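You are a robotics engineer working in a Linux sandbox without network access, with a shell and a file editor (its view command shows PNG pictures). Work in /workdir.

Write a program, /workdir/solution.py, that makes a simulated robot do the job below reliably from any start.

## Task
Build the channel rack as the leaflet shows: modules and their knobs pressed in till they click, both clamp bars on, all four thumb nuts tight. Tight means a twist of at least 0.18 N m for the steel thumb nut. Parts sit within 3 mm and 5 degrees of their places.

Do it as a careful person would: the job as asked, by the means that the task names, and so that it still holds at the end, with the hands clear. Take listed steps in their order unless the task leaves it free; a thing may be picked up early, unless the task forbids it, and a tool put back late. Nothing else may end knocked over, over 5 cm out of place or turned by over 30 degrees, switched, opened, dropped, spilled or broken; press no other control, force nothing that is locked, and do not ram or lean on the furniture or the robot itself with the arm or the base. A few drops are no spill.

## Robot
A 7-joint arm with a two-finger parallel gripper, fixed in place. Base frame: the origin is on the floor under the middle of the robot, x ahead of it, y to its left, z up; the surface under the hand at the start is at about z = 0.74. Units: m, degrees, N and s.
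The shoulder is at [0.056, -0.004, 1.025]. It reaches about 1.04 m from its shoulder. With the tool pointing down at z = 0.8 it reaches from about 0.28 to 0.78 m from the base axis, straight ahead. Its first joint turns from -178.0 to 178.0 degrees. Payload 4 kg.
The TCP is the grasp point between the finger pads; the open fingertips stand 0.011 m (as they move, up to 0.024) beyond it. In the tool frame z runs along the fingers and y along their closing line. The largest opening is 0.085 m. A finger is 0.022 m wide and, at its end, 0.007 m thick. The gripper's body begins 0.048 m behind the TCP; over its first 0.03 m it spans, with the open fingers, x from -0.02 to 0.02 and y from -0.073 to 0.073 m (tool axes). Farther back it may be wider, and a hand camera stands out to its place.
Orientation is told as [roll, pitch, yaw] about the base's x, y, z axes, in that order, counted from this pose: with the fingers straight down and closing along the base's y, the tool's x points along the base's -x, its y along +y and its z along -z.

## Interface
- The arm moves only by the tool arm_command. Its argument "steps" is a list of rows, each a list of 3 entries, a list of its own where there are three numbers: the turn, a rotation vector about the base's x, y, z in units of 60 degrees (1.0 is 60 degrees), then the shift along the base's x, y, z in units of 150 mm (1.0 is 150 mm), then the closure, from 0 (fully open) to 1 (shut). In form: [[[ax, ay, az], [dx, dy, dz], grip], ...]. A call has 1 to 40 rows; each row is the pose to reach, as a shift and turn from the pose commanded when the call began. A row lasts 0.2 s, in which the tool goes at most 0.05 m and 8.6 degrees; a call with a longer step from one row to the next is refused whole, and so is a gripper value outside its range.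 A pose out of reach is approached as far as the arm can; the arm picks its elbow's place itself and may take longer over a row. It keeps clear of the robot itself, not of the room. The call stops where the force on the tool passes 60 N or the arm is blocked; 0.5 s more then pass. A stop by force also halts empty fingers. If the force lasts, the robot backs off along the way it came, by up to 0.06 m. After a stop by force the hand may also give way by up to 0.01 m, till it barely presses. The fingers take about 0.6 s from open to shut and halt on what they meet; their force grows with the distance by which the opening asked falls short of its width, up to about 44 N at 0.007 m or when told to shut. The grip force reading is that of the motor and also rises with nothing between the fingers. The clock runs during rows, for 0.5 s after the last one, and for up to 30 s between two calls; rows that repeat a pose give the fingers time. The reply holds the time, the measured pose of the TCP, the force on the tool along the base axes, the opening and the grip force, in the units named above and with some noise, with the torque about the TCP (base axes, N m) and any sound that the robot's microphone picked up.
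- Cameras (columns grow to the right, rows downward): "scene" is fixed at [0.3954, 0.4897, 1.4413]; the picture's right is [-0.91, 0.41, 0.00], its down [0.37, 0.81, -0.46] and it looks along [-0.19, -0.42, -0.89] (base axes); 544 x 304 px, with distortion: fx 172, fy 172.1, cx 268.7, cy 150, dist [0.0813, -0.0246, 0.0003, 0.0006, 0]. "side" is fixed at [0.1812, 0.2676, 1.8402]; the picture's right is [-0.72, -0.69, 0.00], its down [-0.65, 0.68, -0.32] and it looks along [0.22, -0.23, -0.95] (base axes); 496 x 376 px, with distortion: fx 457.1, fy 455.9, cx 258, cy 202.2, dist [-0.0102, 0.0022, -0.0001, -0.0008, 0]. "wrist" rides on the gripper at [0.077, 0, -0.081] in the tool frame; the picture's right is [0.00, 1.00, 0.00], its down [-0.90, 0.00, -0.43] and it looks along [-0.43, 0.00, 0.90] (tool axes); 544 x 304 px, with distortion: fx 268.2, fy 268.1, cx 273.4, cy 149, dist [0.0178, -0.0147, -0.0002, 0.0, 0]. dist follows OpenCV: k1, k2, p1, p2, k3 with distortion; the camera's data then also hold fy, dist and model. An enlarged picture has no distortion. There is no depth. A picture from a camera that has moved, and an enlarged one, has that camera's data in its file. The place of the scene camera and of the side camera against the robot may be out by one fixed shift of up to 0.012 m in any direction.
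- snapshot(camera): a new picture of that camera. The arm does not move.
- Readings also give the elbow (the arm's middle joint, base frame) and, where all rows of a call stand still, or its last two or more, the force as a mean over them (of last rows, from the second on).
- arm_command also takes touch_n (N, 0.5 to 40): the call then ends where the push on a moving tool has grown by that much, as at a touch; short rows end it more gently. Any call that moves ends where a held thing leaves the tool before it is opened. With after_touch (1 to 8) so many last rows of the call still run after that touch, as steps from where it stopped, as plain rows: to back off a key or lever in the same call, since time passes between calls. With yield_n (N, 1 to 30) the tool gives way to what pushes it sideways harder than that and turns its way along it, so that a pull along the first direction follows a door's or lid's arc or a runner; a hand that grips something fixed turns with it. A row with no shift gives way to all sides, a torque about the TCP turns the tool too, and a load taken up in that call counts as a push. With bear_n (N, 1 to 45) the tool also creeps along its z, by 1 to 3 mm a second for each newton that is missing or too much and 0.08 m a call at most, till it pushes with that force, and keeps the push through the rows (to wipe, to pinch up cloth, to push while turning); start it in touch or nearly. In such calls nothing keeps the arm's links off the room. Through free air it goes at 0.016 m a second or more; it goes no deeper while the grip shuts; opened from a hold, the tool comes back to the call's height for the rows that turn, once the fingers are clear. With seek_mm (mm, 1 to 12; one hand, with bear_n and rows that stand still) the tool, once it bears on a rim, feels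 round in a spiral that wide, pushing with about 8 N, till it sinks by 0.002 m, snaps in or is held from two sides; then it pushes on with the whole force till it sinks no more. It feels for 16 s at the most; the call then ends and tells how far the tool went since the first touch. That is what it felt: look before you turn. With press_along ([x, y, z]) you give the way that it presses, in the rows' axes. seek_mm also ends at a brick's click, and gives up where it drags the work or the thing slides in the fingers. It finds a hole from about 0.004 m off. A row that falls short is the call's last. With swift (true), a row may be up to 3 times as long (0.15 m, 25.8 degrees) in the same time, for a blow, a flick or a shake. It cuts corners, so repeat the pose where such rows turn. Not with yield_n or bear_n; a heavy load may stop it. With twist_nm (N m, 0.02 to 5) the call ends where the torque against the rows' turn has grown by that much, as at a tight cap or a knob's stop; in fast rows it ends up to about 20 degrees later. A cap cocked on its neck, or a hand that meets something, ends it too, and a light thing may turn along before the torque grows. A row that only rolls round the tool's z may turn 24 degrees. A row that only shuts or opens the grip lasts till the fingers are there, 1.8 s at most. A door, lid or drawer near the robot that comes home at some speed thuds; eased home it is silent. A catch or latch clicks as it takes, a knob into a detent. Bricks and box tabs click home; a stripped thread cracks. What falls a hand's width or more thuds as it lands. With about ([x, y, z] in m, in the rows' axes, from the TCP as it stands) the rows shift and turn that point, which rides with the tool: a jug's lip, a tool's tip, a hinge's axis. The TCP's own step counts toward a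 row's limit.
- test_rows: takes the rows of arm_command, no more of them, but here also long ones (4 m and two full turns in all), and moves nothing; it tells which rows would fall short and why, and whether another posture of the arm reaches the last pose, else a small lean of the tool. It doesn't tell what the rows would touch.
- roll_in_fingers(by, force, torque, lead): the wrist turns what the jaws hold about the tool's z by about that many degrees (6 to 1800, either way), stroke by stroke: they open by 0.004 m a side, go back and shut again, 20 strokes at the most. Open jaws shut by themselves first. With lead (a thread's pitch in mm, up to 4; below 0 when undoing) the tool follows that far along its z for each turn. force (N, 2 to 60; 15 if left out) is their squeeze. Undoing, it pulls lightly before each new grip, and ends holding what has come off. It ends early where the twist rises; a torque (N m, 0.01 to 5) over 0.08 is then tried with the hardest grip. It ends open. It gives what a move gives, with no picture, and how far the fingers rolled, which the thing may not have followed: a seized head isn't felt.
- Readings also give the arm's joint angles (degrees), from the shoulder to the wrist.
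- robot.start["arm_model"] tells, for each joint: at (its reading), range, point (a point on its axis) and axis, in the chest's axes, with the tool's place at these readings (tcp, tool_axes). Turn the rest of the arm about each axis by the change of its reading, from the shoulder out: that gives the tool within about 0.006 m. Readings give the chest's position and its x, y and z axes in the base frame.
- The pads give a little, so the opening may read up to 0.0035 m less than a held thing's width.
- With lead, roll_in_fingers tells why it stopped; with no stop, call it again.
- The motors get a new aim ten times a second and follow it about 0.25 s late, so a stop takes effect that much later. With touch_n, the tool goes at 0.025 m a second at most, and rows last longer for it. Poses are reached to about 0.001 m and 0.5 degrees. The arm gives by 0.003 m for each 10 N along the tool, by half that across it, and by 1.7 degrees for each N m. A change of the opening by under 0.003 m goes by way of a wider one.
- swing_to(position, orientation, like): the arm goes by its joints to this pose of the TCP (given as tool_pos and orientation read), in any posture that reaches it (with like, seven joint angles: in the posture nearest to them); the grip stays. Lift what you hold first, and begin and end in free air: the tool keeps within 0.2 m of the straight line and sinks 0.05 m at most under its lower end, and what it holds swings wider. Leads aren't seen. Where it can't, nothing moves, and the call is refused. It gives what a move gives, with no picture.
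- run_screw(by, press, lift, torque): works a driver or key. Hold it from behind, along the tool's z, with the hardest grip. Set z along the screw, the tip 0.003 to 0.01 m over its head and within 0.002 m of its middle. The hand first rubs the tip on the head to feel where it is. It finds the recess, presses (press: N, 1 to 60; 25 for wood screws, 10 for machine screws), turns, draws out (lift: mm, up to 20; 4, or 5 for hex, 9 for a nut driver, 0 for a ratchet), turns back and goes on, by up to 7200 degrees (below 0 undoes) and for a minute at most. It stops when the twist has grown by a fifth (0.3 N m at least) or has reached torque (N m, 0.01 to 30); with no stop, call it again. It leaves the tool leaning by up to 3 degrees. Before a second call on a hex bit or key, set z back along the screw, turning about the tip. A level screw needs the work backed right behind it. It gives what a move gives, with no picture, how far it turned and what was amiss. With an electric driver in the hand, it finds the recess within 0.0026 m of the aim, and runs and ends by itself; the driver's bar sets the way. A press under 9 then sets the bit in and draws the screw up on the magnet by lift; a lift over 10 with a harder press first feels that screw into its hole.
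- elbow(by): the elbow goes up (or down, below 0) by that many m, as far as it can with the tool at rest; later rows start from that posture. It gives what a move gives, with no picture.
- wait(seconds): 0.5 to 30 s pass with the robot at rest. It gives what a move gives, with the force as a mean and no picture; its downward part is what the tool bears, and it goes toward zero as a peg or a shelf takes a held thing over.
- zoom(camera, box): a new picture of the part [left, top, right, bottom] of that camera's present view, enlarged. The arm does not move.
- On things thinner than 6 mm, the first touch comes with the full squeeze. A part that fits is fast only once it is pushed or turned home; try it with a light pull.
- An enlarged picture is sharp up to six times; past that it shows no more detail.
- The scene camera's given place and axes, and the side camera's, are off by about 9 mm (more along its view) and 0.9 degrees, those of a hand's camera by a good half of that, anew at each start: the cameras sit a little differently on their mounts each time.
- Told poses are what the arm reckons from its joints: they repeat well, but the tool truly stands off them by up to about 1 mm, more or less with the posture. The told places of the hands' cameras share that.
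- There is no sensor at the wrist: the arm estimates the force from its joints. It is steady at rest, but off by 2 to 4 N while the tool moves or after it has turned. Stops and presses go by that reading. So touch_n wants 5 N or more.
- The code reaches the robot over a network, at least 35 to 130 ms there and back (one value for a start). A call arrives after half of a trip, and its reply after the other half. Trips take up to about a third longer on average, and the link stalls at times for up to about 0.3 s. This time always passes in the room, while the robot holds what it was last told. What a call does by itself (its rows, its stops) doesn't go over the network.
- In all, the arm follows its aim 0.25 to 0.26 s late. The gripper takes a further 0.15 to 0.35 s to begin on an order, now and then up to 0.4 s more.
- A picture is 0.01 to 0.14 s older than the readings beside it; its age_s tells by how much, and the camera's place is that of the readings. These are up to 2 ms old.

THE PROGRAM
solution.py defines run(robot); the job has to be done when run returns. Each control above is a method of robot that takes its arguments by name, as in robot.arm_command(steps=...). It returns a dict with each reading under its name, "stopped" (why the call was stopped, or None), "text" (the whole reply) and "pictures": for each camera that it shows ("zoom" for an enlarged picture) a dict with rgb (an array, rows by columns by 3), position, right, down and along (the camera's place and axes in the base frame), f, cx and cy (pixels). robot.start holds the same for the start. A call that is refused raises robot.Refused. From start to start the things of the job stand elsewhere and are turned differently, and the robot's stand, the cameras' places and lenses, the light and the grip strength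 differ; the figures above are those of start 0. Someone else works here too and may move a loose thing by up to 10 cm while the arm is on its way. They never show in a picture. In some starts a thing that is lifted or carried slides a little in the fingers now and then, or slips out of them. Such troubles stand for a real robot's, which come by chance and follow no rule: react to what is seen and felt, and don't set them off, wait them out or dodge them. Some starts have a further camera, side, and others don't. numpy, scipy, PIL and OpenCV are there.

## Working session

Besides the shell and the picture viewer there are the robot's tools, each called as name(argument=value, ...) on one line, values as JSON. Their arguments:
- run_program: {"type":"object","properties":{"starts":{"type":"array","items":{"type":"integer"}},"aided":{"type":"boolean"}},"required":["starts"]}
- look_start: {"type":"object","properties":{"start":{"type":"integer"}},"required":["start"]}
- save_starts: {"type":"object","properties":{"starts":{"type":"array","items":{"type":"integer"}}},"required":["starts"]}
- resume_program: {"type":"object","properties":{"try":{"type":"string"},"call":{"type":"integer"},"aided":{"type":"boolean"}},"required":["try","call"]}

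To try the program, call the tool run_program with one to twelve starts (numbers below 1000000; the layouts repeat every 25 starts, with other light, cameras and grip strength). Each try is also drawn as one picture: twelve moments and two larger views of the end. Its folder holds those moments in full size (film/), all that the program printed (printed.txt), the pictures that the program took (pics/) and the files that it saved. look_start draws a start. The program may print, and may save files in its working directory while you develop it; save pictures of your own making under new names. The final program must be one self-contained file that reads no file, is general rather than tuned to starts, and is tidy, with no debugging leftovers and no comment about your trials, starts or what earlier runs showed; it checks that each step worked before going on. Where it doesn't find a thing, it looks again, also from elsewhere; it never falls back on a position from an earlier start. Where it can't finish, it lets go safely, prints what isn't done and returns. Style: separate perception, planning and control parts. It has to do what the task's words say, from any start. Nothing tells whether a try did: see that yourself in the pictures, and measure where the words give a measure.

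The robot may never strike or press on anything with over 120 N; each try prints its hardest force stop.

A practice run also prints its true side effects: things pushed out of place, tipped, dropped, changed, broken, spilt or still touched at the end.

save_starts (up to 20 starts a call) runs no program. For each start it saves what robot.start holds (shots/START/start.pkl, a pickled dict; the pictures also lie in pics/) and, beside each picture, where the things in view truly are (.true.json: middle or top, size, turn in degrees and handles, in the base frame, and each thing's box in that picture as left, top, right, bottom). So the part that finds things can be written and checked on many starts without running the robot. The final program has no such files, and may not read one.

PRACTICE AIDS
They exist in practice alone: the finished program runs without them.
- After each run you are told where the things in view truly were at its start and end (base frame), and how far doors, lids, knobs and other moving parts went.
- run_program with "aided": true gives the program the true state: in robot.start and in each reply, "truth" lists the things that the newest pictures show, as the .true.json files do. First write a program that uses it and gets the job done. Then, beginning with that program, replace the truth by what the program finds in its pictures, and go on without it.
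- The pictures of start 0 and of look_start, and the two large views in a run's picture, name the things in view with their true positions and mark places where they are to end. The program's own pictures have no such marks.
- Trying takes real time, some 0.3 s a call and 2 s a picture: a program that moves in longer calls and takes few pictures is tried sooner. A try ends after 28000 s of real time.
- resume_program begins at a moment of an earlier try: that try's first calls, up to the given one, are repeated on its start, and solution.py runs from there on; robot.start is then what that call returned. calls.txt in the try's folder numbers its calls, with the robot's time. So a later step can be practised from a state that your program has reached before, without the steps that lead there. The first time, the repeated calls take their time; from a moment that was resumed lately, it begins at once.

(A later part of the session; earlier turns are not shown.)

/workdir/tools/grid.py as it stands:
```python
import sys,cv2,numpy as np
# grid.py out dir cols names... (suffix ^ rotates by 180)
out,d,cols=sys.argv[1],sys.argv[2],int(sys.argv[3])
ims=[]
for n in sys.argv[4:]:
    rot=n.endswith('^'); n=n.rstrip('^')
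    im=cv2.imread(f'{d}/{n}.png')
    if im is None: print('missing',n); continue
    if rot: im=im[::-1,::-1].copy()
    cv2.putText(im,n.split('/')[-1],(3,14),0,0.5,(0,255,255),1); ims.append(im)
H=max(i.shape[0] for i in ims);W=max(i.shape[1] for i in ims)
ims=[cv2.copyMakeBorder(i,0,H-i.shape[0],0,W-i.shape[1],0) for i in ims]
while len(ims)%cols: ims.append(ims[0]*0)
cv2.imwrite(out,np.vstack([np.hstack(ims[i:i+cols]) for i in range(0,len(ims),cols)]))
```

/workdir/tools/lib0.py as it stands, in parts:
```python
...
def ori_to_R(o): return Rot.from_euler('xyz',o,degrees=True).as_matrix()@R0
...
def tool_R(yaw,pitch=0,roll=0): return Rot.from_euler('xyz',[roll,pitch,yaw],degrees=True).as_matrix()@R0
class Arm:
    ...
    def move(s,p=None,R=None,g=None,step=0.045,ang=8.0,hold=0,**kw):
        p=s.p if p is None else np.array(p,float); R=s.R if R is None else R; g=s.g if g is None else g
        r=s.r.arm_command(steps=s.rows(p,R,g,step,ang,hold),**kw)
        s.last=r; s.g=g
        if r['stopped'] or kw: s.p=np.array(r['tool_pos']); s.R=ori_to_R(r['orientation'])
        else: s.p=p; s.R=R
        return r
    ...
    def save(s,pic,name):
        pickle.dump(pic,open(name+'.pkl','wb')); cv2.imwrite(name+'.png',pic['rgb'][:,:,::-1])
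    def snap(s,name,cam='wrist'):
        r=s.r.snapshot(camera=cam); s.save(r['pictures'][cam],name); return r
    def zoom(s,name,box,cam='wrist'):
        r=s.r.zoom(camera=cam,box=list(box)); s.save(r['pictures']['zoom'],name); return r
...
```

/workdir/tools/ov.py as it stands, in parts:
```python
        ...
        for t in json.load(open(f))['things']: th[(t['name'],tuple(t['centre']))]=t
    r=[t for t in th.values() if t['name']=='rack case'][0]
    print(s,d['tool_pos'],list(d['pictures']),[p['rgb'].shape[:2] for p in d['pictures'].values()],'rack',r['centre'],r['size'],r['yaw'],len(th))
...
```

View /workdir/view/a.png

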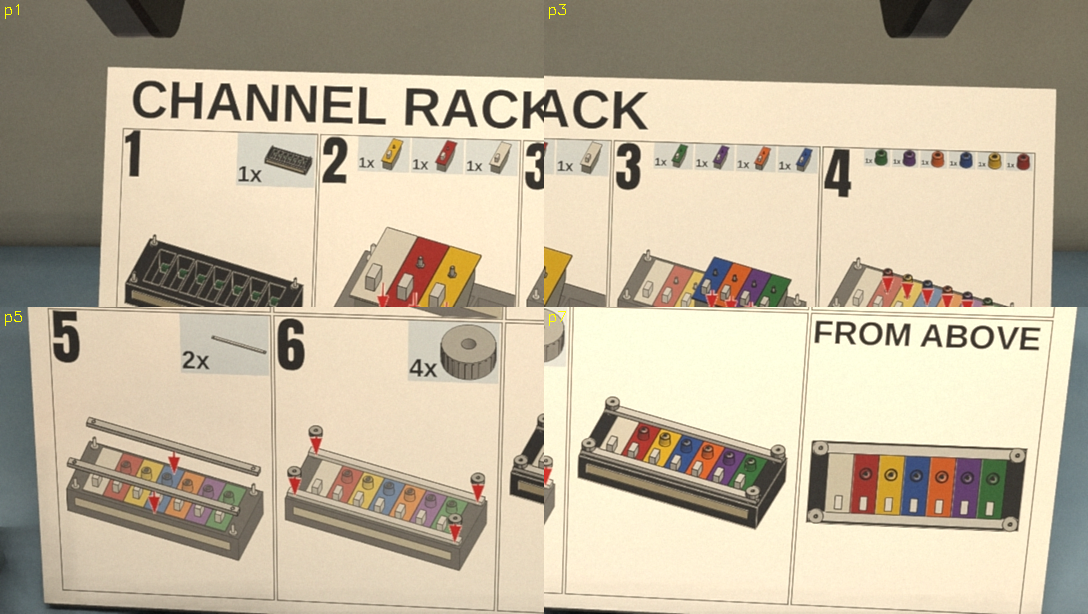

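View /workdir/view/b.png

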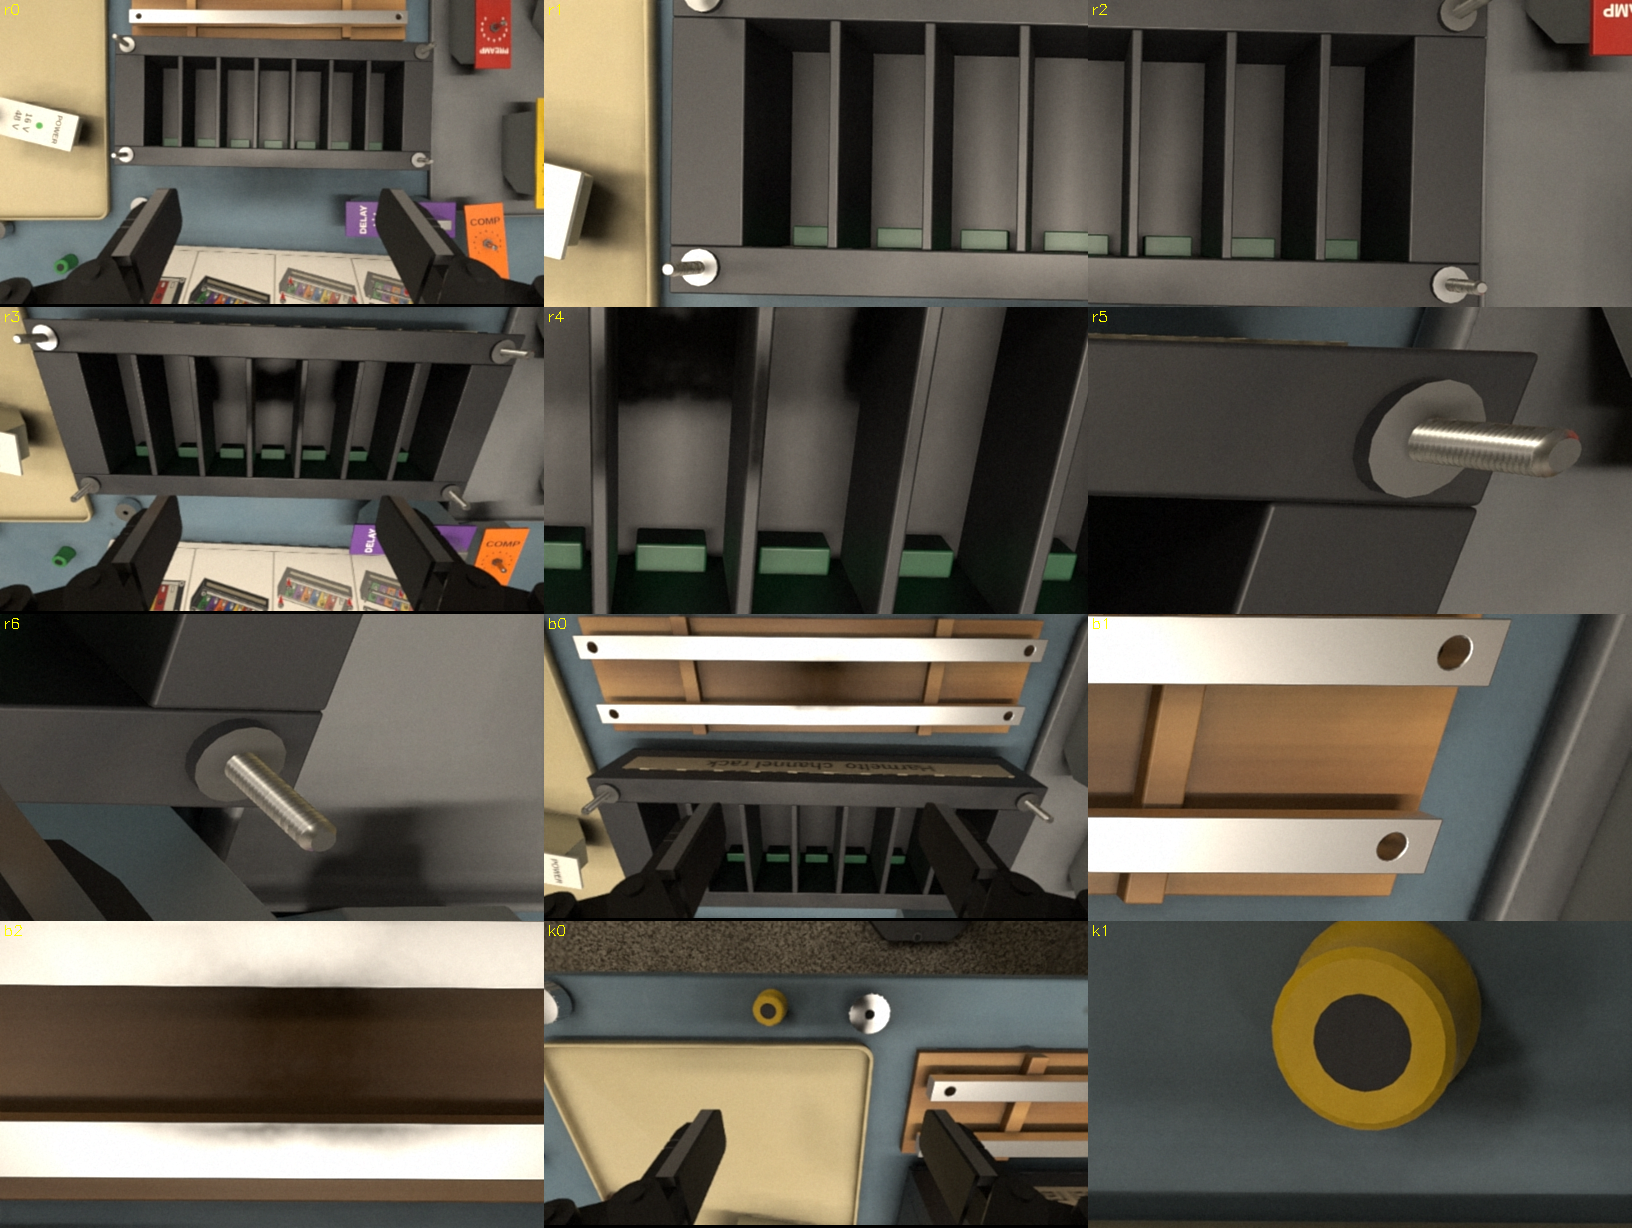

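View /workdir/view/c.png

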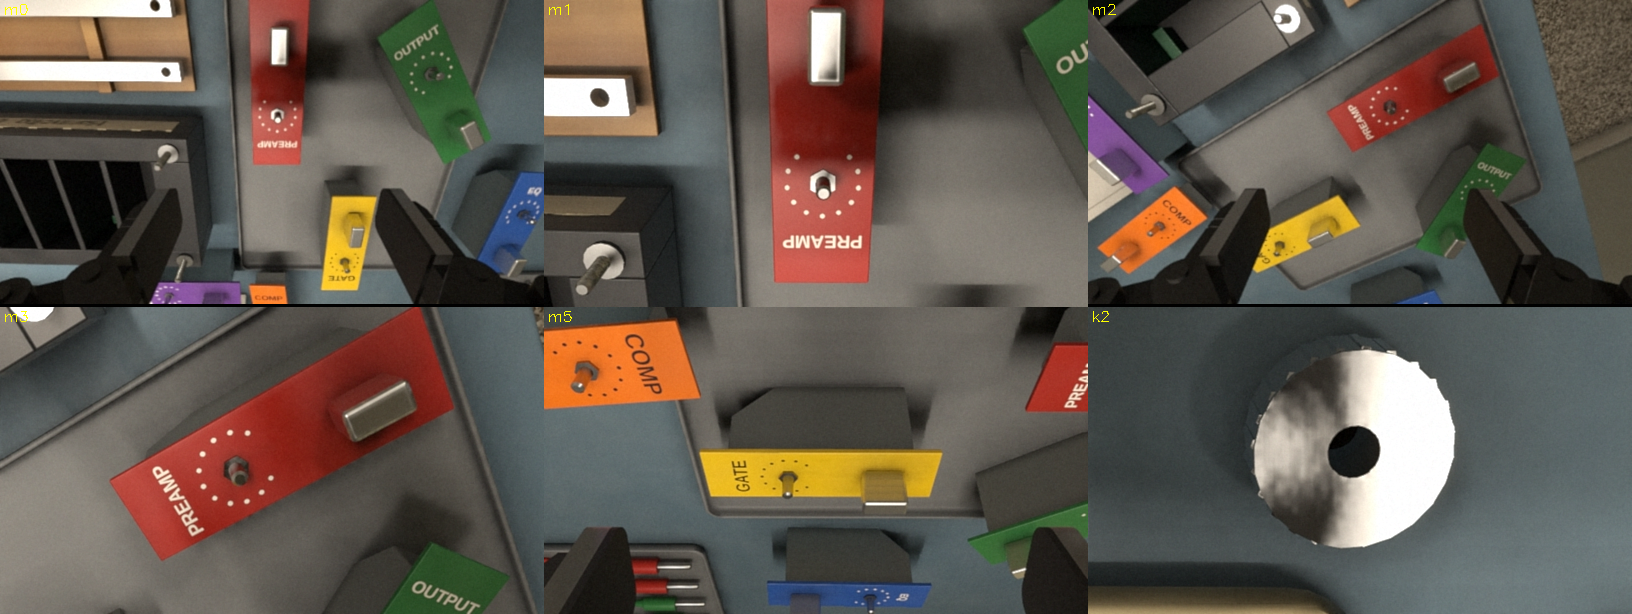

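```bash
cd /workdir && cat > tools/truth.py <<'E'
import pickle,json,glob,numpy as np
def truth(s):
    th={}
    for f in glob.glob(f'/workdir/shots/{s}/pics/*.true.json'):
        for t in json.load(open(f))['things']: th[(t['name'],tuple(t['centre']))]=t
    return list(th.values())
E
cat > tools/st.py <<'E'
import sys; sys.path.insert(0,'tools')
from truth import *
import cv2
tiles=[]
col=dict(white=(255,255,255),red=(0,0,255),yellow=(0,255,255),blue=(255,80,0),orange=(0,140,255),purple=(200,0,160),green=(0,200,0),rack=(120,120,120),clamp=(200,200,200))
for s in range(25):
    T=truth(s)
    im=np.zeros((330,240,3),np.uint8); k=210
    px=lambda p:(int(20+p[0]*k),int(130-p[1]*k))
    cv2.circle(im,px((0.06,0)),int(.73*k),(60,60,60)); cv2.circle(im,px((0.06,0)),int(.22*k),(60,60,60))
    far=[]
    for t in T:
        c=np.array(t['centre']); a=np.radians(t['yaw']); R=np.array([[np.cos(a),-np.sin(a)],[np.sin(a),np.cos(a)]])
        pts=[px(c[:2]+R@(np.array(q)*t['size'][:2]/2)) for q in((1,1),(1,-1),(-1,-1),(-1,1))]
        cv2.polylines(im,[np.array(pts)],True,col[t['name'].split()[0]])
        r=np.hypot(c[0]-.06,c[1])
        if r>0.69 or t['tilt']>0 or r<0.27: far.append((t['name'].split()[0]+t['name'].split()[-1][0],round(r,3),t['tilt']))
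    rk=[t for t in T if t['name']=='rack case'][0]; bars=[t for t in T if t['name']=='clamp bar']
    print(s,far,[(b['yaw']) for b in bars],rk['yaw'],'same' if s<15 and sorted(t['centre'] for t in T)==sorted(t['centre'] for t in truth(s+25)) else '')
    cv2.putText(im,str(s),(3,14),0,0.5,(0,255,255),1); tiles.append(im)
while len(tiles)%7: tiles.append(im*0)
cv2.imwrite('view/a.png',np.vstack([np.hstack(tiles[i:i+7]) for i in range(0,len(tiles),7)]))
E
python3 tools/st.py | sed 's/np.float64//g'
```

```text
0 [('clampb', (0.264), 0), ('orangem', (0.637), 7), ('orangek', (0.702), 0), ('greenk', (0.703), 0)] [-90.0, -90.0] -91.0 same
1 [('whitem', (0.711), 0), ('yellowm', (0.71), 0), ('purplem', (0.785), 0), ('redk', (0.88), 0), ('yellowk', (0.701), 0)] [-136.0, -136.0] -138.0 same
2 [('redk', (0.736), 0), ('yellowk', (0.696), 0), ('orangek', (0.81), 0), ('purplek', (0.693), 0)] [-135.0, -135.0] -134.0 
3 [('whitem', (0.731), 0), ('yellowm', (0.695), 0), ('redk', (0.814), 0), ('bluek', (0.692), 0), ('orangek', (0.775), 0)] [-90.0, -90.0] -89.0 
4 [('whitem', (0.783), 0), ('bluem', (0.692), 0), ('purplem', (0.721), 0)] [-135.0, -135.0] -135.0 same
5 [('whitem', (0.72), 0), ('purplem', (0.693), 0), ('redk', (0.783), 0)] [-132.0, -132.0] -136.0 same
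6 [('clampb', (0.232), 0)] [-90.0, -90.0] -86.0 
7 [('purplem', (0.756), 0), ('bluek', (0.733), 0), ('orangek', (0.716), 0)] [-135.0, -135.0] -138.0 same
8 [('clampb', (0.264), 0), ('purplem', (0.746), 0), ('purplek', (0.24), 0)] [-90.0, -90.0] -85.0 
9 [('bluek', (0.796), 0), ('greenk', (0.879), 0)] [-135.0, -135.0] -136.0 same
10 [('whitem', (0.704), 0), ('bluek', (0.781), 0), ('orangek', (0.755), 0), ('purplek', (0.822), 0)] [-90.0, -90.0] -87.0 same
11 [] [-91.0, -91.0] -96.0 
12 [('purplem', (0.692), 0), ('bluek', (0.807), 0), ('orangek', (0.737), 0), ('purplek', (0.777), 0), ('greenk', (0.726), 0)] [-135.0, -135.0] -135.0 same
13 [('purplek', (0.233), 0), ('greenk', (0.727), 0)] [-134.0, -134.0] -135.0 same
14 [('bluem', (0.702), 0), ('redk', (0.831), 0), ('bluek', (0.865), 0), ('purplek', (0.726), 0), ('greenk', (0.727), 0)] [-94.0, -94.0] -92.0 same
15 [('redk', (0.696), 0), ('bluek', (0.797), 0), ('purplek', (0.696), 0)] [-135.0, -135.0] -135.0 
16 [] [-91.0, -91.0] -89.0 
17 [('whitem', (0.719), 0), ('purplem', (0.698), 0), ('orangek', (0.829), 0), ('greenk', (0.771), 0)] [-140.0, -140.0] -134.0 
18 [('whitem', (0.822), 0), ('orangem', (0.764), 0), ('purplem', (0.706), 0), ('bluek', (0.769), 0)] [-89.0, -89.0] -88.0 
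19 [('whitem', (0.565), 8), ('yellowm', (0.817), 0), ('bluem', (0.73), 0), ('purplem', (0.741), 0)] [-90.0, -90.0] -87.0 
20 [('bluek', (0.693), 0), ('orangek', (0.811), 0), ('purplek', (0.742), 0)] [-90.0, -90.0] -96.0 
21 [('orangem', (0.711), 0), ('redk', (0.784), 0), ('yellowk', (0.702), 0)] [-135.0, -135.0] -135.0 
22 [('yellowm', (0.725), 0), ('orangem', (0.631), 1), ('redk', (0.693), 0), ('yellowk', (0.757), 0)] [-135.0, -135.0] -138.0 
23 [('whitem', (0.734), 0), ('purplem', (0.699), 0), ('yellowk', (0.83), 0), ('bluek', (0.697), 0), ('orangek', (0.893), 0), ('greenk', (0.877), 0)] [-90.0, -90.0] -90.0 
24 [('purplem', (0.757), 0), ('bluek', (0.74), 0), ('orangek', (0.698), 0)] [-135.0, -135.0] -138.0 
```

View /workdir/view/a.png

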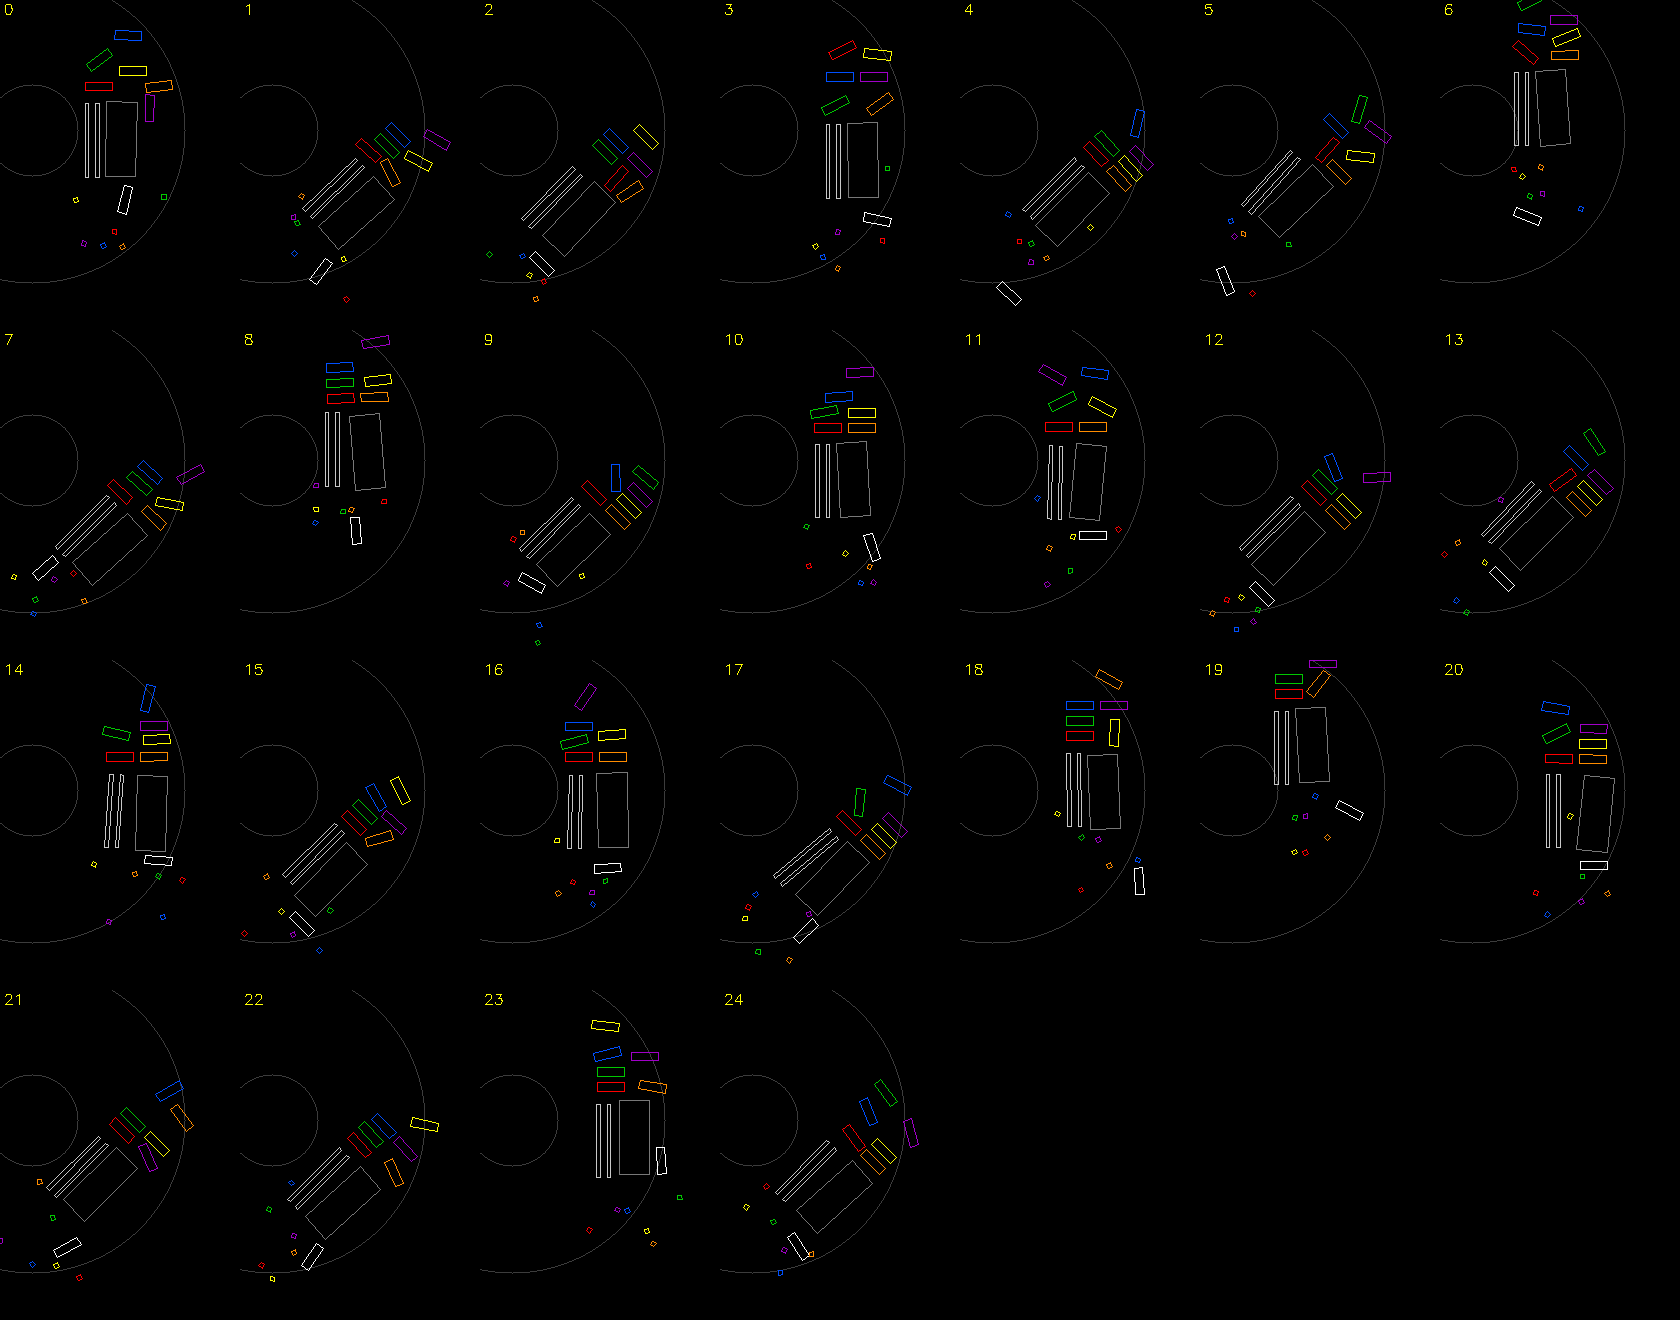

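```bash
cd /workdir && cat >> tools/lib0.py <<'E'
CAM_T=np.array([0.077,0,-0.081]); CAM_ALONG=np.array([-.4307,0,.9025])
def look_pose(P,dist,yaw,pitch):
    R=tool_R(yaw,pitch)
    return np.array(P)-R@(CAM_ALONG*dist+CAM_T),R
def goyaw(a,p,yaw,pitch=0,**kw):
    y0=getattr(a,'yaw',0.0); p0=a.p.copy(); pt0=getattr(a,'pitch',0.0)
    n=int(max(1,np.ceil(abs(yaw-y0)/150)))
    for k in range(1,n+1):
        r=a.move(p0+(np.array(p)-p0)*k/n,tool_R(y0+(yaw-y0)*k/n,pt0+(pitch-pt0)*k/n),**kw)
    a.yaw=yaw; a.pitch=pitch
    return r
def brief(a,tag=''):
    r=a.last
    print(tag,r['t'],r['stopped'],'err',np.round((np.array(r['tool_pos'])-a.p)*1e3,1),np.round(Rot.from_matrix(ori_to_R(r['orientation'])@a.R.T).as_rotvec(degrees=True),1),'q',r['joint angles'],'F',r['wrist_force'],'w',r['gripper_width'],r['grasp_force'],'T%.1f'%(time.time()-T0))
T0=time.time()
def rec(a,name,box=(0,0,544,304)):
    r=a.r.zoom(camera='wrist',box=list(box)); p=dict(r['pictures']['zoom']); p['last']={k:v for k,v in a.last.items() if k not in('pictures','truth')}
    a.save(p,name)
E
cat > exp1.py <<'E'
def run(robot):
    a=Arm(robot)
    C=np.array([0.483,-0.044,0.80])
    k=0
    for yaw,pitch,dist in [(30,0,.33),(60,20,.3),(90,0,.3),(130,20,.33),(180,25,.25),(180,0,.25),(180,0,.4),(230,0,.33),(270,20,.3),(300,0,.33),(330,20,.3)]:
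        p,R=look_pose(C,dist,yaw,pitch)
        goyaw(a,p,yaw,pitch,hold=2); brief(a,f'v{k}')
        r=a.snap(f'v{k}_s')
        for j,b in enumerate([(0,0,272,152),(272,0,544,152),(0,152,272,304),(272,152,544,304)]):
            rec(a,f'v{k}_{j}',b)
        k+=1
    print(time.time()-T0)
E
cat tools/lib0.py exp1.py > solution.py
```

```text
(no output)
```

run_program(starts=[0])

```text
start 0: the program ran to its end; ended at 32 s after 66 calls; force stops 0; side effects: none; picture: runs/006_start0/film.png
truly, at the start (base frame, m): rack case middle [0.483, -0.044, 0.785], turned -91.0 degrees; clamp bar middle [0.319, -0.05, 0.761], turned -90.0 degrees; clamp bar middle [0.369, -0.05, 0.761], turned -90.0 degrees; white power module middle [0.501, -0.333, 0.781], turned -14.0 degrees; red preamp module middle [0.378, 0.207, 0.781], turned -90.0 degrees; yellow gate module middle [0.54, 0.28, 0.781], turned -90.0 degrees; blue equaliser module middle [0.516, 0.449, 0.777], turned 88.0 degrees; orange compressor module middle [0.662, 0.207, 0.78], turned 96.0 degrees; purple delay module middle [0.617, 0.103, 0.777], turned 179.0 degrees; green output module middle [0.378, 0.332, 0.781], turned 127.0 degrees; red knob middle [0.45, -0.484, 0.753], turned -99.0 degrees; yellow knob middle [0.267, -0.332, 0.749], turned 17.0 degrees; blue knob middle [0.397, -0.551, 0.749], turned 27.0 degrees; orange knob middle [0.488, -0.556, 0.749], turned 32.0 degrees; purple knob middle [0.303, -0.541, 0.749], turned -107.0 degrees; green knob middle [0.686, -0.319, 0.749], turned -1.0 degrees
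truly, at the end (base frame, m): rack case middle [0.483, -0.044, 0.785], turned -91.0 degrees; clamp bar middle [0.319, -0.05, 0.761], turned -90.0 degrees; clamp bar middle [0.369, -0.05, 0.761], turned -90.0 degrees; white power module middle [0.501, -0.333, 0.781], turned -14.0 degrees; red preamp module middle [0.378, 0.207, 0.781], turned -90.0 degrees; yellow gate module middle [0.54, 0.28, 0.781], turned -90.0 degrees; blue equaliser module middle [0.516, 0.449, 0.777], turned 88.0 degrees; orange compressor module middle [0.662, 0.207, 0.78], turned 96.0 degrees; purple delay module middle [0.617, 0.103, 0.777], turned 179.0 degrees; green output module middle [0.378, 0.332, 0.781], turned 127.0 degrees; red knob middle [0.45, -0.484, 0.753], turned -99.0 degrees; yellow knob middle [0.267, -0.332, 0.749], turned 17.0 degrees; blue knob middle [0.397, -0.551, 0.749], turned 27.0 degrees; orange knob middle [0.488, -0.556, 0.749], turned 32.0 degrees; purple knob middle [0.303, -0.541, 0.749], turned -107.0 degrees; green knob middle [0.686, -0.319, 0.749], turned -1.0 degrees
v0 2.4 None err [-0.7  0.4 -0. ] [ 0.  -0.2 -0.2] q [-24.6, 11.6, -15.3, 99.6, 3.2, 69.0, -141.7] F [-1.3, -0.4, 1.4] w 0.0853 0.1 T2.1
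v1 5.2 None err [-0.2  0.2  0.1] [ 0.  -0.1 -0.2] q [-4.8, 28.8, -18.8, 82.8, 23.5, 84.5, -138.5] F [-1.3, -1.3, -1.1] w 0.0853 0.0 T7.6
v2 8.0 None err [-0.4  0.   0.2] [-0.1 -0.4 -0.1] q [-34.0, 22.6, -29.9, 92.3, 12.0, 68.0, -88.4] F [-0.7, 0.6, -0.5] w 0.0853 0.0 T12.8
v3 11.0 None err [-0.2 -0.5  0.3] [ 0.1 -0.   0.2] q [-23.6, 11.0, -36.5, 104.1, 27.9, 60.0, -74.3] F [-1.5, -3.0, -1.5] w 0.0853 0.0 T17.8
v4 14.2 None err [0.2 0.3 0.1] [0.1 0.2 0. ] q [-59.0, 10.8, -55.3, 127.6, 16.8, 22.2, -8.0] F [-1.9, -1.5, 0.3] w 0.0853 0.1 T25.2
v5 16.8 None err [ 0.3 -0.2 -0.5] [0. 0. 0.] q [-33.8, 32.3, -43.8, 92.2, 24.0, 65.3, -15.9] F [-1.9, -1.2, -0.1] w 0.0853 0.1 T30.8
v6 19.4 None err [-0.9 -0.3 -0.1] [0. 0. 0.] q [-25.8, 34.9, -43.3, 60.3, 23.1, 92.6, -10.8] F [-2.6, -1.8, -0.9] w 0.0853 0.1 T36.5
v7 22.6 None err [-0.1 -0.2  0.3] [-0.1 -0.2 -0.2] q [-33.0, 33.3, -57.5, 82.1, 28.2, 79.7, 24.7] F [-1.8, -0.7, 0.3] w 0.0853 0.1 T42.9
v8 25.6 None err [ 0.   0.1 -0.6] [ 0.2 -0.  -0.1] q [-62.7, 46.2, -78.9, 88.7, 26.0, 76.9, 74.7] F [-0.8, -1.0, 0.1] w 0.0853 0.0 T52.0
v9 28.4 None err [ 0.3  0.4 -0.1] [-0.2 -0.2  0.1] q [-48.4, 36.0, -83.2, 95.6, 36.4, 81.5, 80.6] F [-0.7, -2.3, -0.1] w 0.0853 0.1 T58.2
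v10 31.2 None err [ 0.2  0.1 -0.5] [-0.2  0.1 -0.1] q [-42.7, 57.3, -82.0, 70.0, 39.6, 105.3, 120.7] F [0.2, 1.0, -1.0] w 0.0853 0.0 T69.4
75.5316219329834
```

```bash
cd /workdir; d=$(ls -d runs/* | tail -1); cat $d/printed.txt; python3 tools/grid.py view/a.png $d 3 v0_s v1_s v2_s v3_s v4_s v5_s v6_s v7_s v8_s
```

```text
v0 2.4 None err [-0.7  0.4 -0. ] [ 0.  -0.2 -0.2] q [-24.6, 11.6, -15.3, 99.6, 3.2, 69.0, -141.7] F [-1.3, -0.4, 1.4] w 0.0853 0.1 T2.1
v1 5.2 None err [-0.2  0.2  0.1] [ 0.  -0.1 -0.2] q [-4.8, 28.8, -18.8, 82.8, 23.5, 84.5, -138.5] F [-1.3, -1.3, -1.1] w 0.0853 0.0 T7.6
v2 8.0 None err [-0.4  0.   0.2] [-0.1 -0.4 -0.1] q [-34.0, 22.6, -29.9, 92.3, 12.0, 68.0, -88.4] F [-0.7, 0.6, -0.5] w 0.0853 0.0 T12.8
v3 11.0 None err [-0.2 -0.5  0.3] [ 0.1 -0.   0.2] q [-23.6, 11.0, -36.5, 104.1, 27.9, 60.0, -74.3] F [-1.5, -3.0, -1.5] w 0.0853 0.0 T17.8
v4 14.2 None err [0.2 0.3 0.1] [0.1 0.2 0. ] q [-59.0, 10.8, -55.3, 127.6, 16.8, 22.2, -8.0] F [-1.9, -1.5, 0.3] w 0.0853 0.1 T25.2
v5 16.8 None err [ 0.3 -0.2 -0.5] [0. 0. 0.] q [-33.8, 32.3, -43.8, 92.2, 24.0, 65.3, -15.9] F [-1.9, -1.2, -0.1] w 0.0853 0.1 T30.8
v6 19.4 None err [-0.9 -0.3 -0.1] [0. 0. 0.] q [-25.8, 34.9, -43.3, 60.3, 23.1, 92.6, -10.8] F [-2.6, -1.8, -0.9] w 0.0853 0.1 T36.5
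v7 22.6 None err [-0.1 -0.2  0.3] [-0.1 -0.2 -0.2] q [-33.0, 33.3, -57.5, 82.1, 28.2, 79.7, 24.7] F [-1.8, -0.7, 0.3] w 0.0853 0.1 T42.9
v8 25.6 None err [ 0.   0.1 -0.6] [ 0.2 -0.  -0.1] q [-62.7, 46.2, -78.9, 88.7, 26.0, 76.9, 74.7] F [-0.8, -1.0, 0.1] w 0.0853 0.0 T52.0
v9 28.4 None err [ 0.3  0.4 -0.1] [-0.2 -0.2  0.1] q [-48.4, 36.0, -83.2, 95.6, 36.4, 81.5, 80.6] F [-0.7, -2.3, -0.1] w 0.0853 0.1 T58.2
v10 31.2 None err [ 0.2  0.1 -0.5] [-0.2  0.1 -0.1] q [-42.7, 57.3, -82.0, 70.0, 39.6, 105.3, 120.7] F [0.2, 1.0, -1.0] w 0.0853 0.0 T69.4
75.5316219329834
```

```bash
cd /workdir && cat > tools/ba.py <<'E'
import pickle,glob,sys,numpy as np,cv2,itertools,re
from scipy.spatial.transform import Rotation as Rot
from scipy.optimize import least_squares
d=sys.argv[1]
views={}
for f in sorted(glob.glob(d+'/v*_[0-9].pkl')):
    k=int(re.search(r'v(\d+)_',f).group(1)); views.setdefault(k,[]).append(pickle.load(open(f,'rb')))
sift=cv2.SIFT_create(contrastThreshold=0.02,enable_precise_upscale=True)
V=[]
for k in sorted(views):
    rays=[];des=[];sz=[]
    for p in views[k]:
        kp,de=sift.detectAndCompute(cv2.cvtColor(p['rgb'],cv2.COLOR_RGB2GRAY),None)
        if de is None: continue
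        uv=np.array([q.pt for q in kp]); 
        rays.append(np.c_[(uv[:,0]-p['cx'])/p['f'],(uv[:,1]-p['cy'])/p['f'],np.ones(len(uv))]); des.append(de); sz+= [q.size for q in kp]
    p=views[k][0]
    R=np.c_[p['right'],p['down'],p['along']]; U,_,W=np.linalg.svd(R); R=U@W
    V.append(dict(r=np.vstack(rays),d=np.vstack(des),R=R,t=p['position'],q=p['last']['joint angles'],sz=np.array(sz)))
M=[]
bf=cv2.BFMatcher()
for i,j in itertools.combinations(range(len(V)),2):
    m=[a for a,b in bf.knnMatch(V[i]['d'],V[j]['d'],k=2) if a.distance<0.75*b.distance and V[i]['sz'][a.queryIdx]<12]
    if m: M.append((i,j,V[i]['r'][[a.queryIdx for a in m]],V[j]['r'][[a.trainIdx for a in m]]))
def poses(x,e=None):
    dR=Rot.from_rotvec(x[:3]*1e-3).as_matrix(); out=[]
    for n,v in enumerate(V):
        R=v['R']@dR; t=v['t']+v['R']@x[3:6]*1e-3
        if e is not None: R=Rot.from_rotvec(e[n,:3]*1e-3).as_matrix()@R; t=t+e[n,3:]*1e-3
        out.append((R,t))
    return out
def epi(P,i,j,a,b,off=(0,0)):
    a=(a+[off[0],off[1],0])@P[i][0].T; b=(b+[off[0],off[1],0])@P[j][0].T
    a/=np.linalg.norm(a,axis=1)[:,None]; b/=np.linalg.norm(b,axis=1)[:,None]
    t=P[j][1]-P[i][1]; n=np.cross(a,b); nn=np.linalg.norm(n,axis=1)
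    gap=n@t/nn; s=np.einsum('ij,ij->i',np.cross(t,b),n)/nn**2; s2=np.einsum('ij,ij->i',np.cross(t,a),n)/nn**2
    return gap/np.hypot(s,s2)*535,s,P[i][1]+a*s[:,None],nn
P=poses(np.zeros(6)); M2=[]
for i,j,a,b in M:
    e,s,X,nn=epi(P,i,j,a,b); ok=(abs(e)<25)&(s>0.2)&(s<1.5)&(nn>0.08)
    if ok.sum()>3: M2.append((i,j,a[ok],b[ok]))
print(sum(len(m[2]) for m in M2))
x=np.zeros(6)
for fs in (4,1,.5):
    r=least_squares(lambda x:np.concatenate([epi(poses(x),*m)[0] for m in M2]),x,loss='cauchy',f_scale=fs); x=r.x
    print(x.round(2),np.median(abs(r.fun)),(abs(r.fun)<1).sum())
n=len(V)
def f(y):
    P=poses(y[:6],y[6:].reshape(n,6)); return np.concatenate([epi(P,*m)[0] for m in M2]+[y[6:]*0.15])
r=least_squares(f,np.r_[x,np.zeros(6*n)],loss='cauchy',f_scale=.5)
print(r.x[:6].round(2),np.median(abs(r.fun)),(abs(r.fun)<1).sum()); print(r.x[6:].reshape(n,6).round(2))
pickle.dump((x,r.x),open(d+'/ba.pkl','wb'))
E
python3 tools/ba.py runs/006_start0
```

```text
4122
[-2.82 12.58  0.08 -3.67  5.62 -1.95] 0.34278813372959105 2999
[-2.59 13.31  0.36 -4.02  5.72 -1.38] 0.32707474210634824 2994
[-2.64 13.52  0.35 -4.12  5.72 -1.21] 0.3252735667290506 2988
[-1.89 12.78 -3.22 -3.77  5.78 -0.71] 0.13675759309598065 3111
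[[-0.56  0.06  0.97  0.2  -0.4  -0.05]
 [ 0.1   0.59  0.04  0.1  -0.49 -0.  ]
 [ 0.98  2.04  0.87  0.84 -0.39 -0.23]
 [-0.05  0.64  0.36  0.23  0.19  0.03]
 [ 0.66 -3.71  0.45 -1.03  0.2   0.06]
 [ 1.12 -1.02 -0.18 -0.45 -0.35 -0.2 ]
 [ 0.08 -1.18 -0.11 -0.96 -0.4   0.07]
 [-0.56  1.05  0.09  0.36  0.14 -0.25]
 [-1.39  0.49 -1.08  0.23  0.56  0.2 ]
 [-0.18 -0.28 -0.35  0.31  0.55  0.29]
 [-0.25 -0.31 -1.09  0.07  0.4   0.08]]
```

View /workdir/view/a.png

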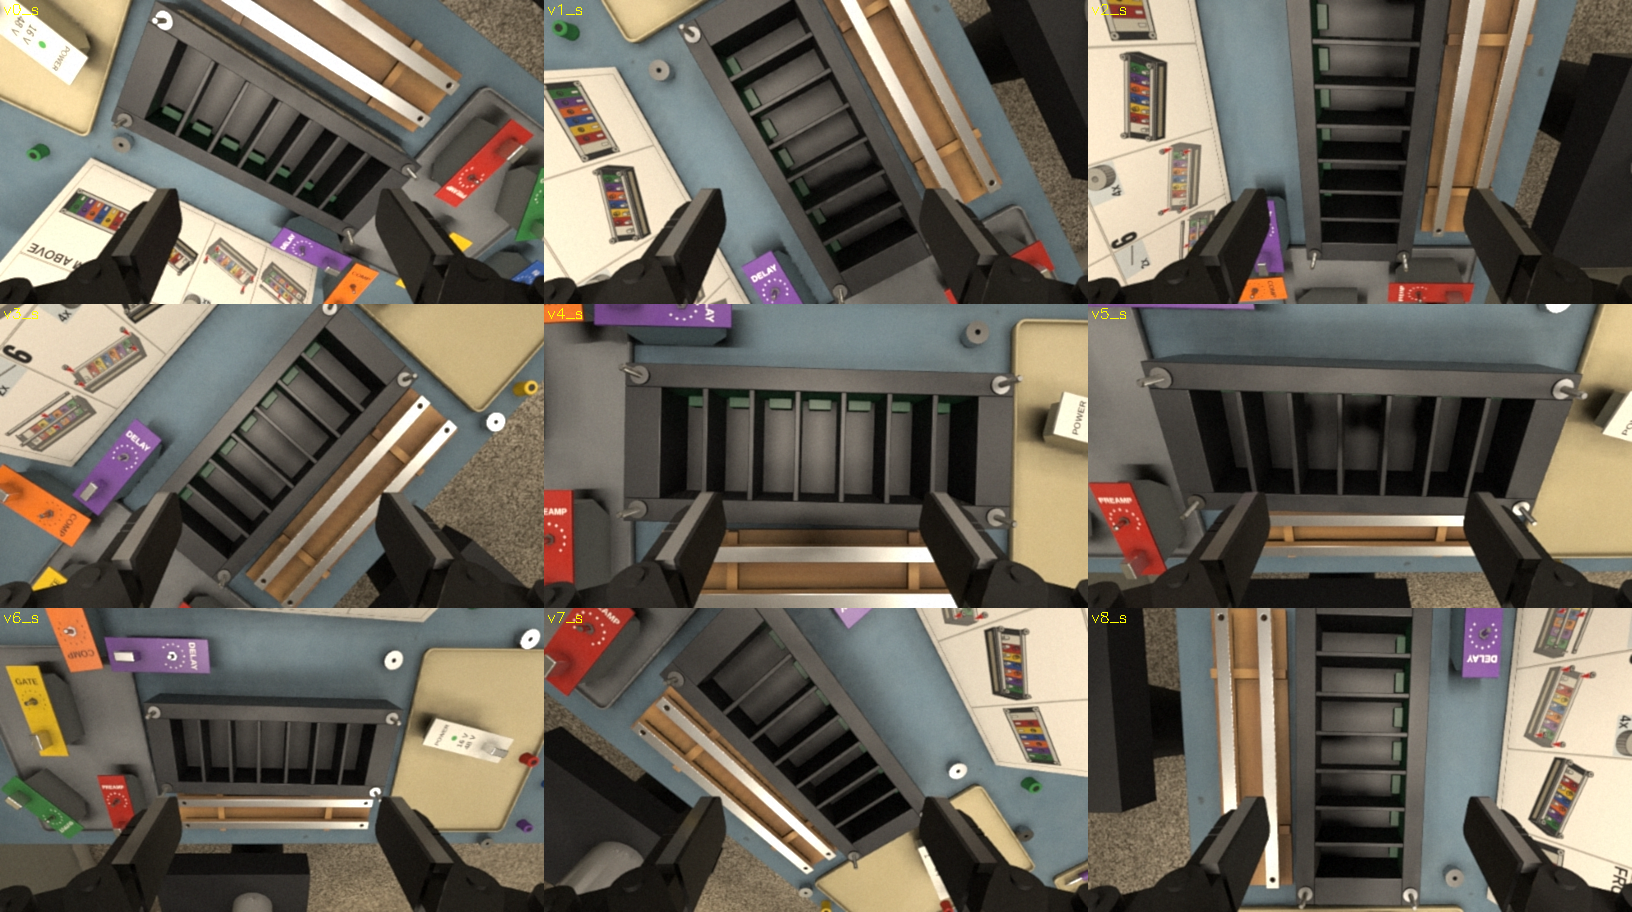

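```bash
cd /workdir && cat > tools/ortho.py <<'E'
import pickle,glob,sys,numpy as np,cv2,re
from scipy.spatial.transform import Rotation as Rot
def load(f,x,e=None):
    p=pickle.load(open(f,'rb'))
    R=np.c_[p['right'],p['down'],p['along']]; U,_,W=np.linalg.svd(R); R=U@W
    t=p['position']+R@x[3:6]*1e-3; R=R@Rot.from_rotvec(x[:3]*1e-3).as_matrix()
    if e is not None: R=Rot.from_rotvec(e[:3]*1e-3).as_matrix()@R; t=t+e[3:]*1e-3
    p['R']=R;p['t']=t; return p
def ortho(ps,o,ex,ey,w,h,res):
    xs=(np.arange(int(w/res))+.5)*res-w/2; ys=h/2-(np.arange(int(h/res))+.5)*res
    P=np.array(o)+xs[None,:,None]*np.array(ex)+ys[:,None,None]*np.array(ey)
    out=np.zeros(P.shape,np.uint8)
    for p in ps:
        c=(P-p['t'])@p['R']; u=(p['cx']+p['f']*c[...,0]/c[...,2]).astype('f4'); v=(p['cy']+p['f']*c[...,1]/c[...,2]).astype('f4')
        H,W=p['rgb'].shape[:2]; ok=(u>=-.5)&(v>=-.5)&(u<W-.5)&(v<H-.5)
        out[ok]=cv2.remap(p['rgb'],u,v,cv2.INTER_CUBIC,borderMode=cv2.BORDER_REPLICATE)[ok]
    return out[:,:,::-1].copy()
def ticks(im,w,h,res,step=0.01):
    H,W=im.shape[:2]
    for k in range(-40,41):
        u=int(round(W/2+k*step/res-.5)); v=int(round(H/2-k*step/res-.5))
        L=10 if k%5==0 else 4
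        cv2.line(im,(u,0),(u,L),(0,255,255)); cv2.line(im,(0,v),(L,v),(0,255,255))
    return im
E
cat > /tmp/a.py <<'E'
import sys; sys.path.insert(0,'/workdir/tools')
from ortho import *
d='/workdir/runs/006_start0'; x,y=pickle.load(open(d+'/ba.pkl','rb')); e=y[6:].reshape(-1,6)
V=[[load(f'{d}/v{k}_{j}.pkl',y[:6],e[k]) for j in range(4)] for k in range(11)]
a=np.radians(-91); ex=[np.cos(a),np.sin(a),0]; ey=[-np.sin(a),np.cos(a),0]
def sweep(c,w,h,zs,ks):
    sc=[]
    for z in zs:
        I=[cv2.cvtColor(ortho(V[k],[c[0],c[1],z],ex,ey,w,h,.0005),cv2.COLOR_BGR2GRAY).astype('f4') for k in ks]
        G=[np.hypot(cv2.Sobel(np.log(i+10),cv2.CV_32F,1,0),cv2.Sobel(np.log(i+10),cv2.CV_32F,0,1)) for i in I]
        G=[(g-g.mean())/g.std() for g in G]; sc.append((np.mean(G,0)**2).mean())
    return zs[np.argmax(sc)]
print('rack top',sweep([.483,-.044],.3,.11,np.arange(.785,.81,.0005),[1,2,4,5,8,9]))
print('purple',sweep([.617,.09],.11,.05,np.arange(.78,.81,.0005),[3,6,8,9]))
ims=[ticks(ortho(V[k],[.483,-.044,.7975],ex,ey,.38,.17,.00025),.38,.17,.00025) for k in (4,)]
cv2.imwrite('/workdir/view/a.png',cv2.convertScaleAbs(np.vstack(ims),alpha=1.5))
E
python3 /tmp/a.py
```

```text
rack top 0.8039999999999979
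purple 0.7934999999999985
```

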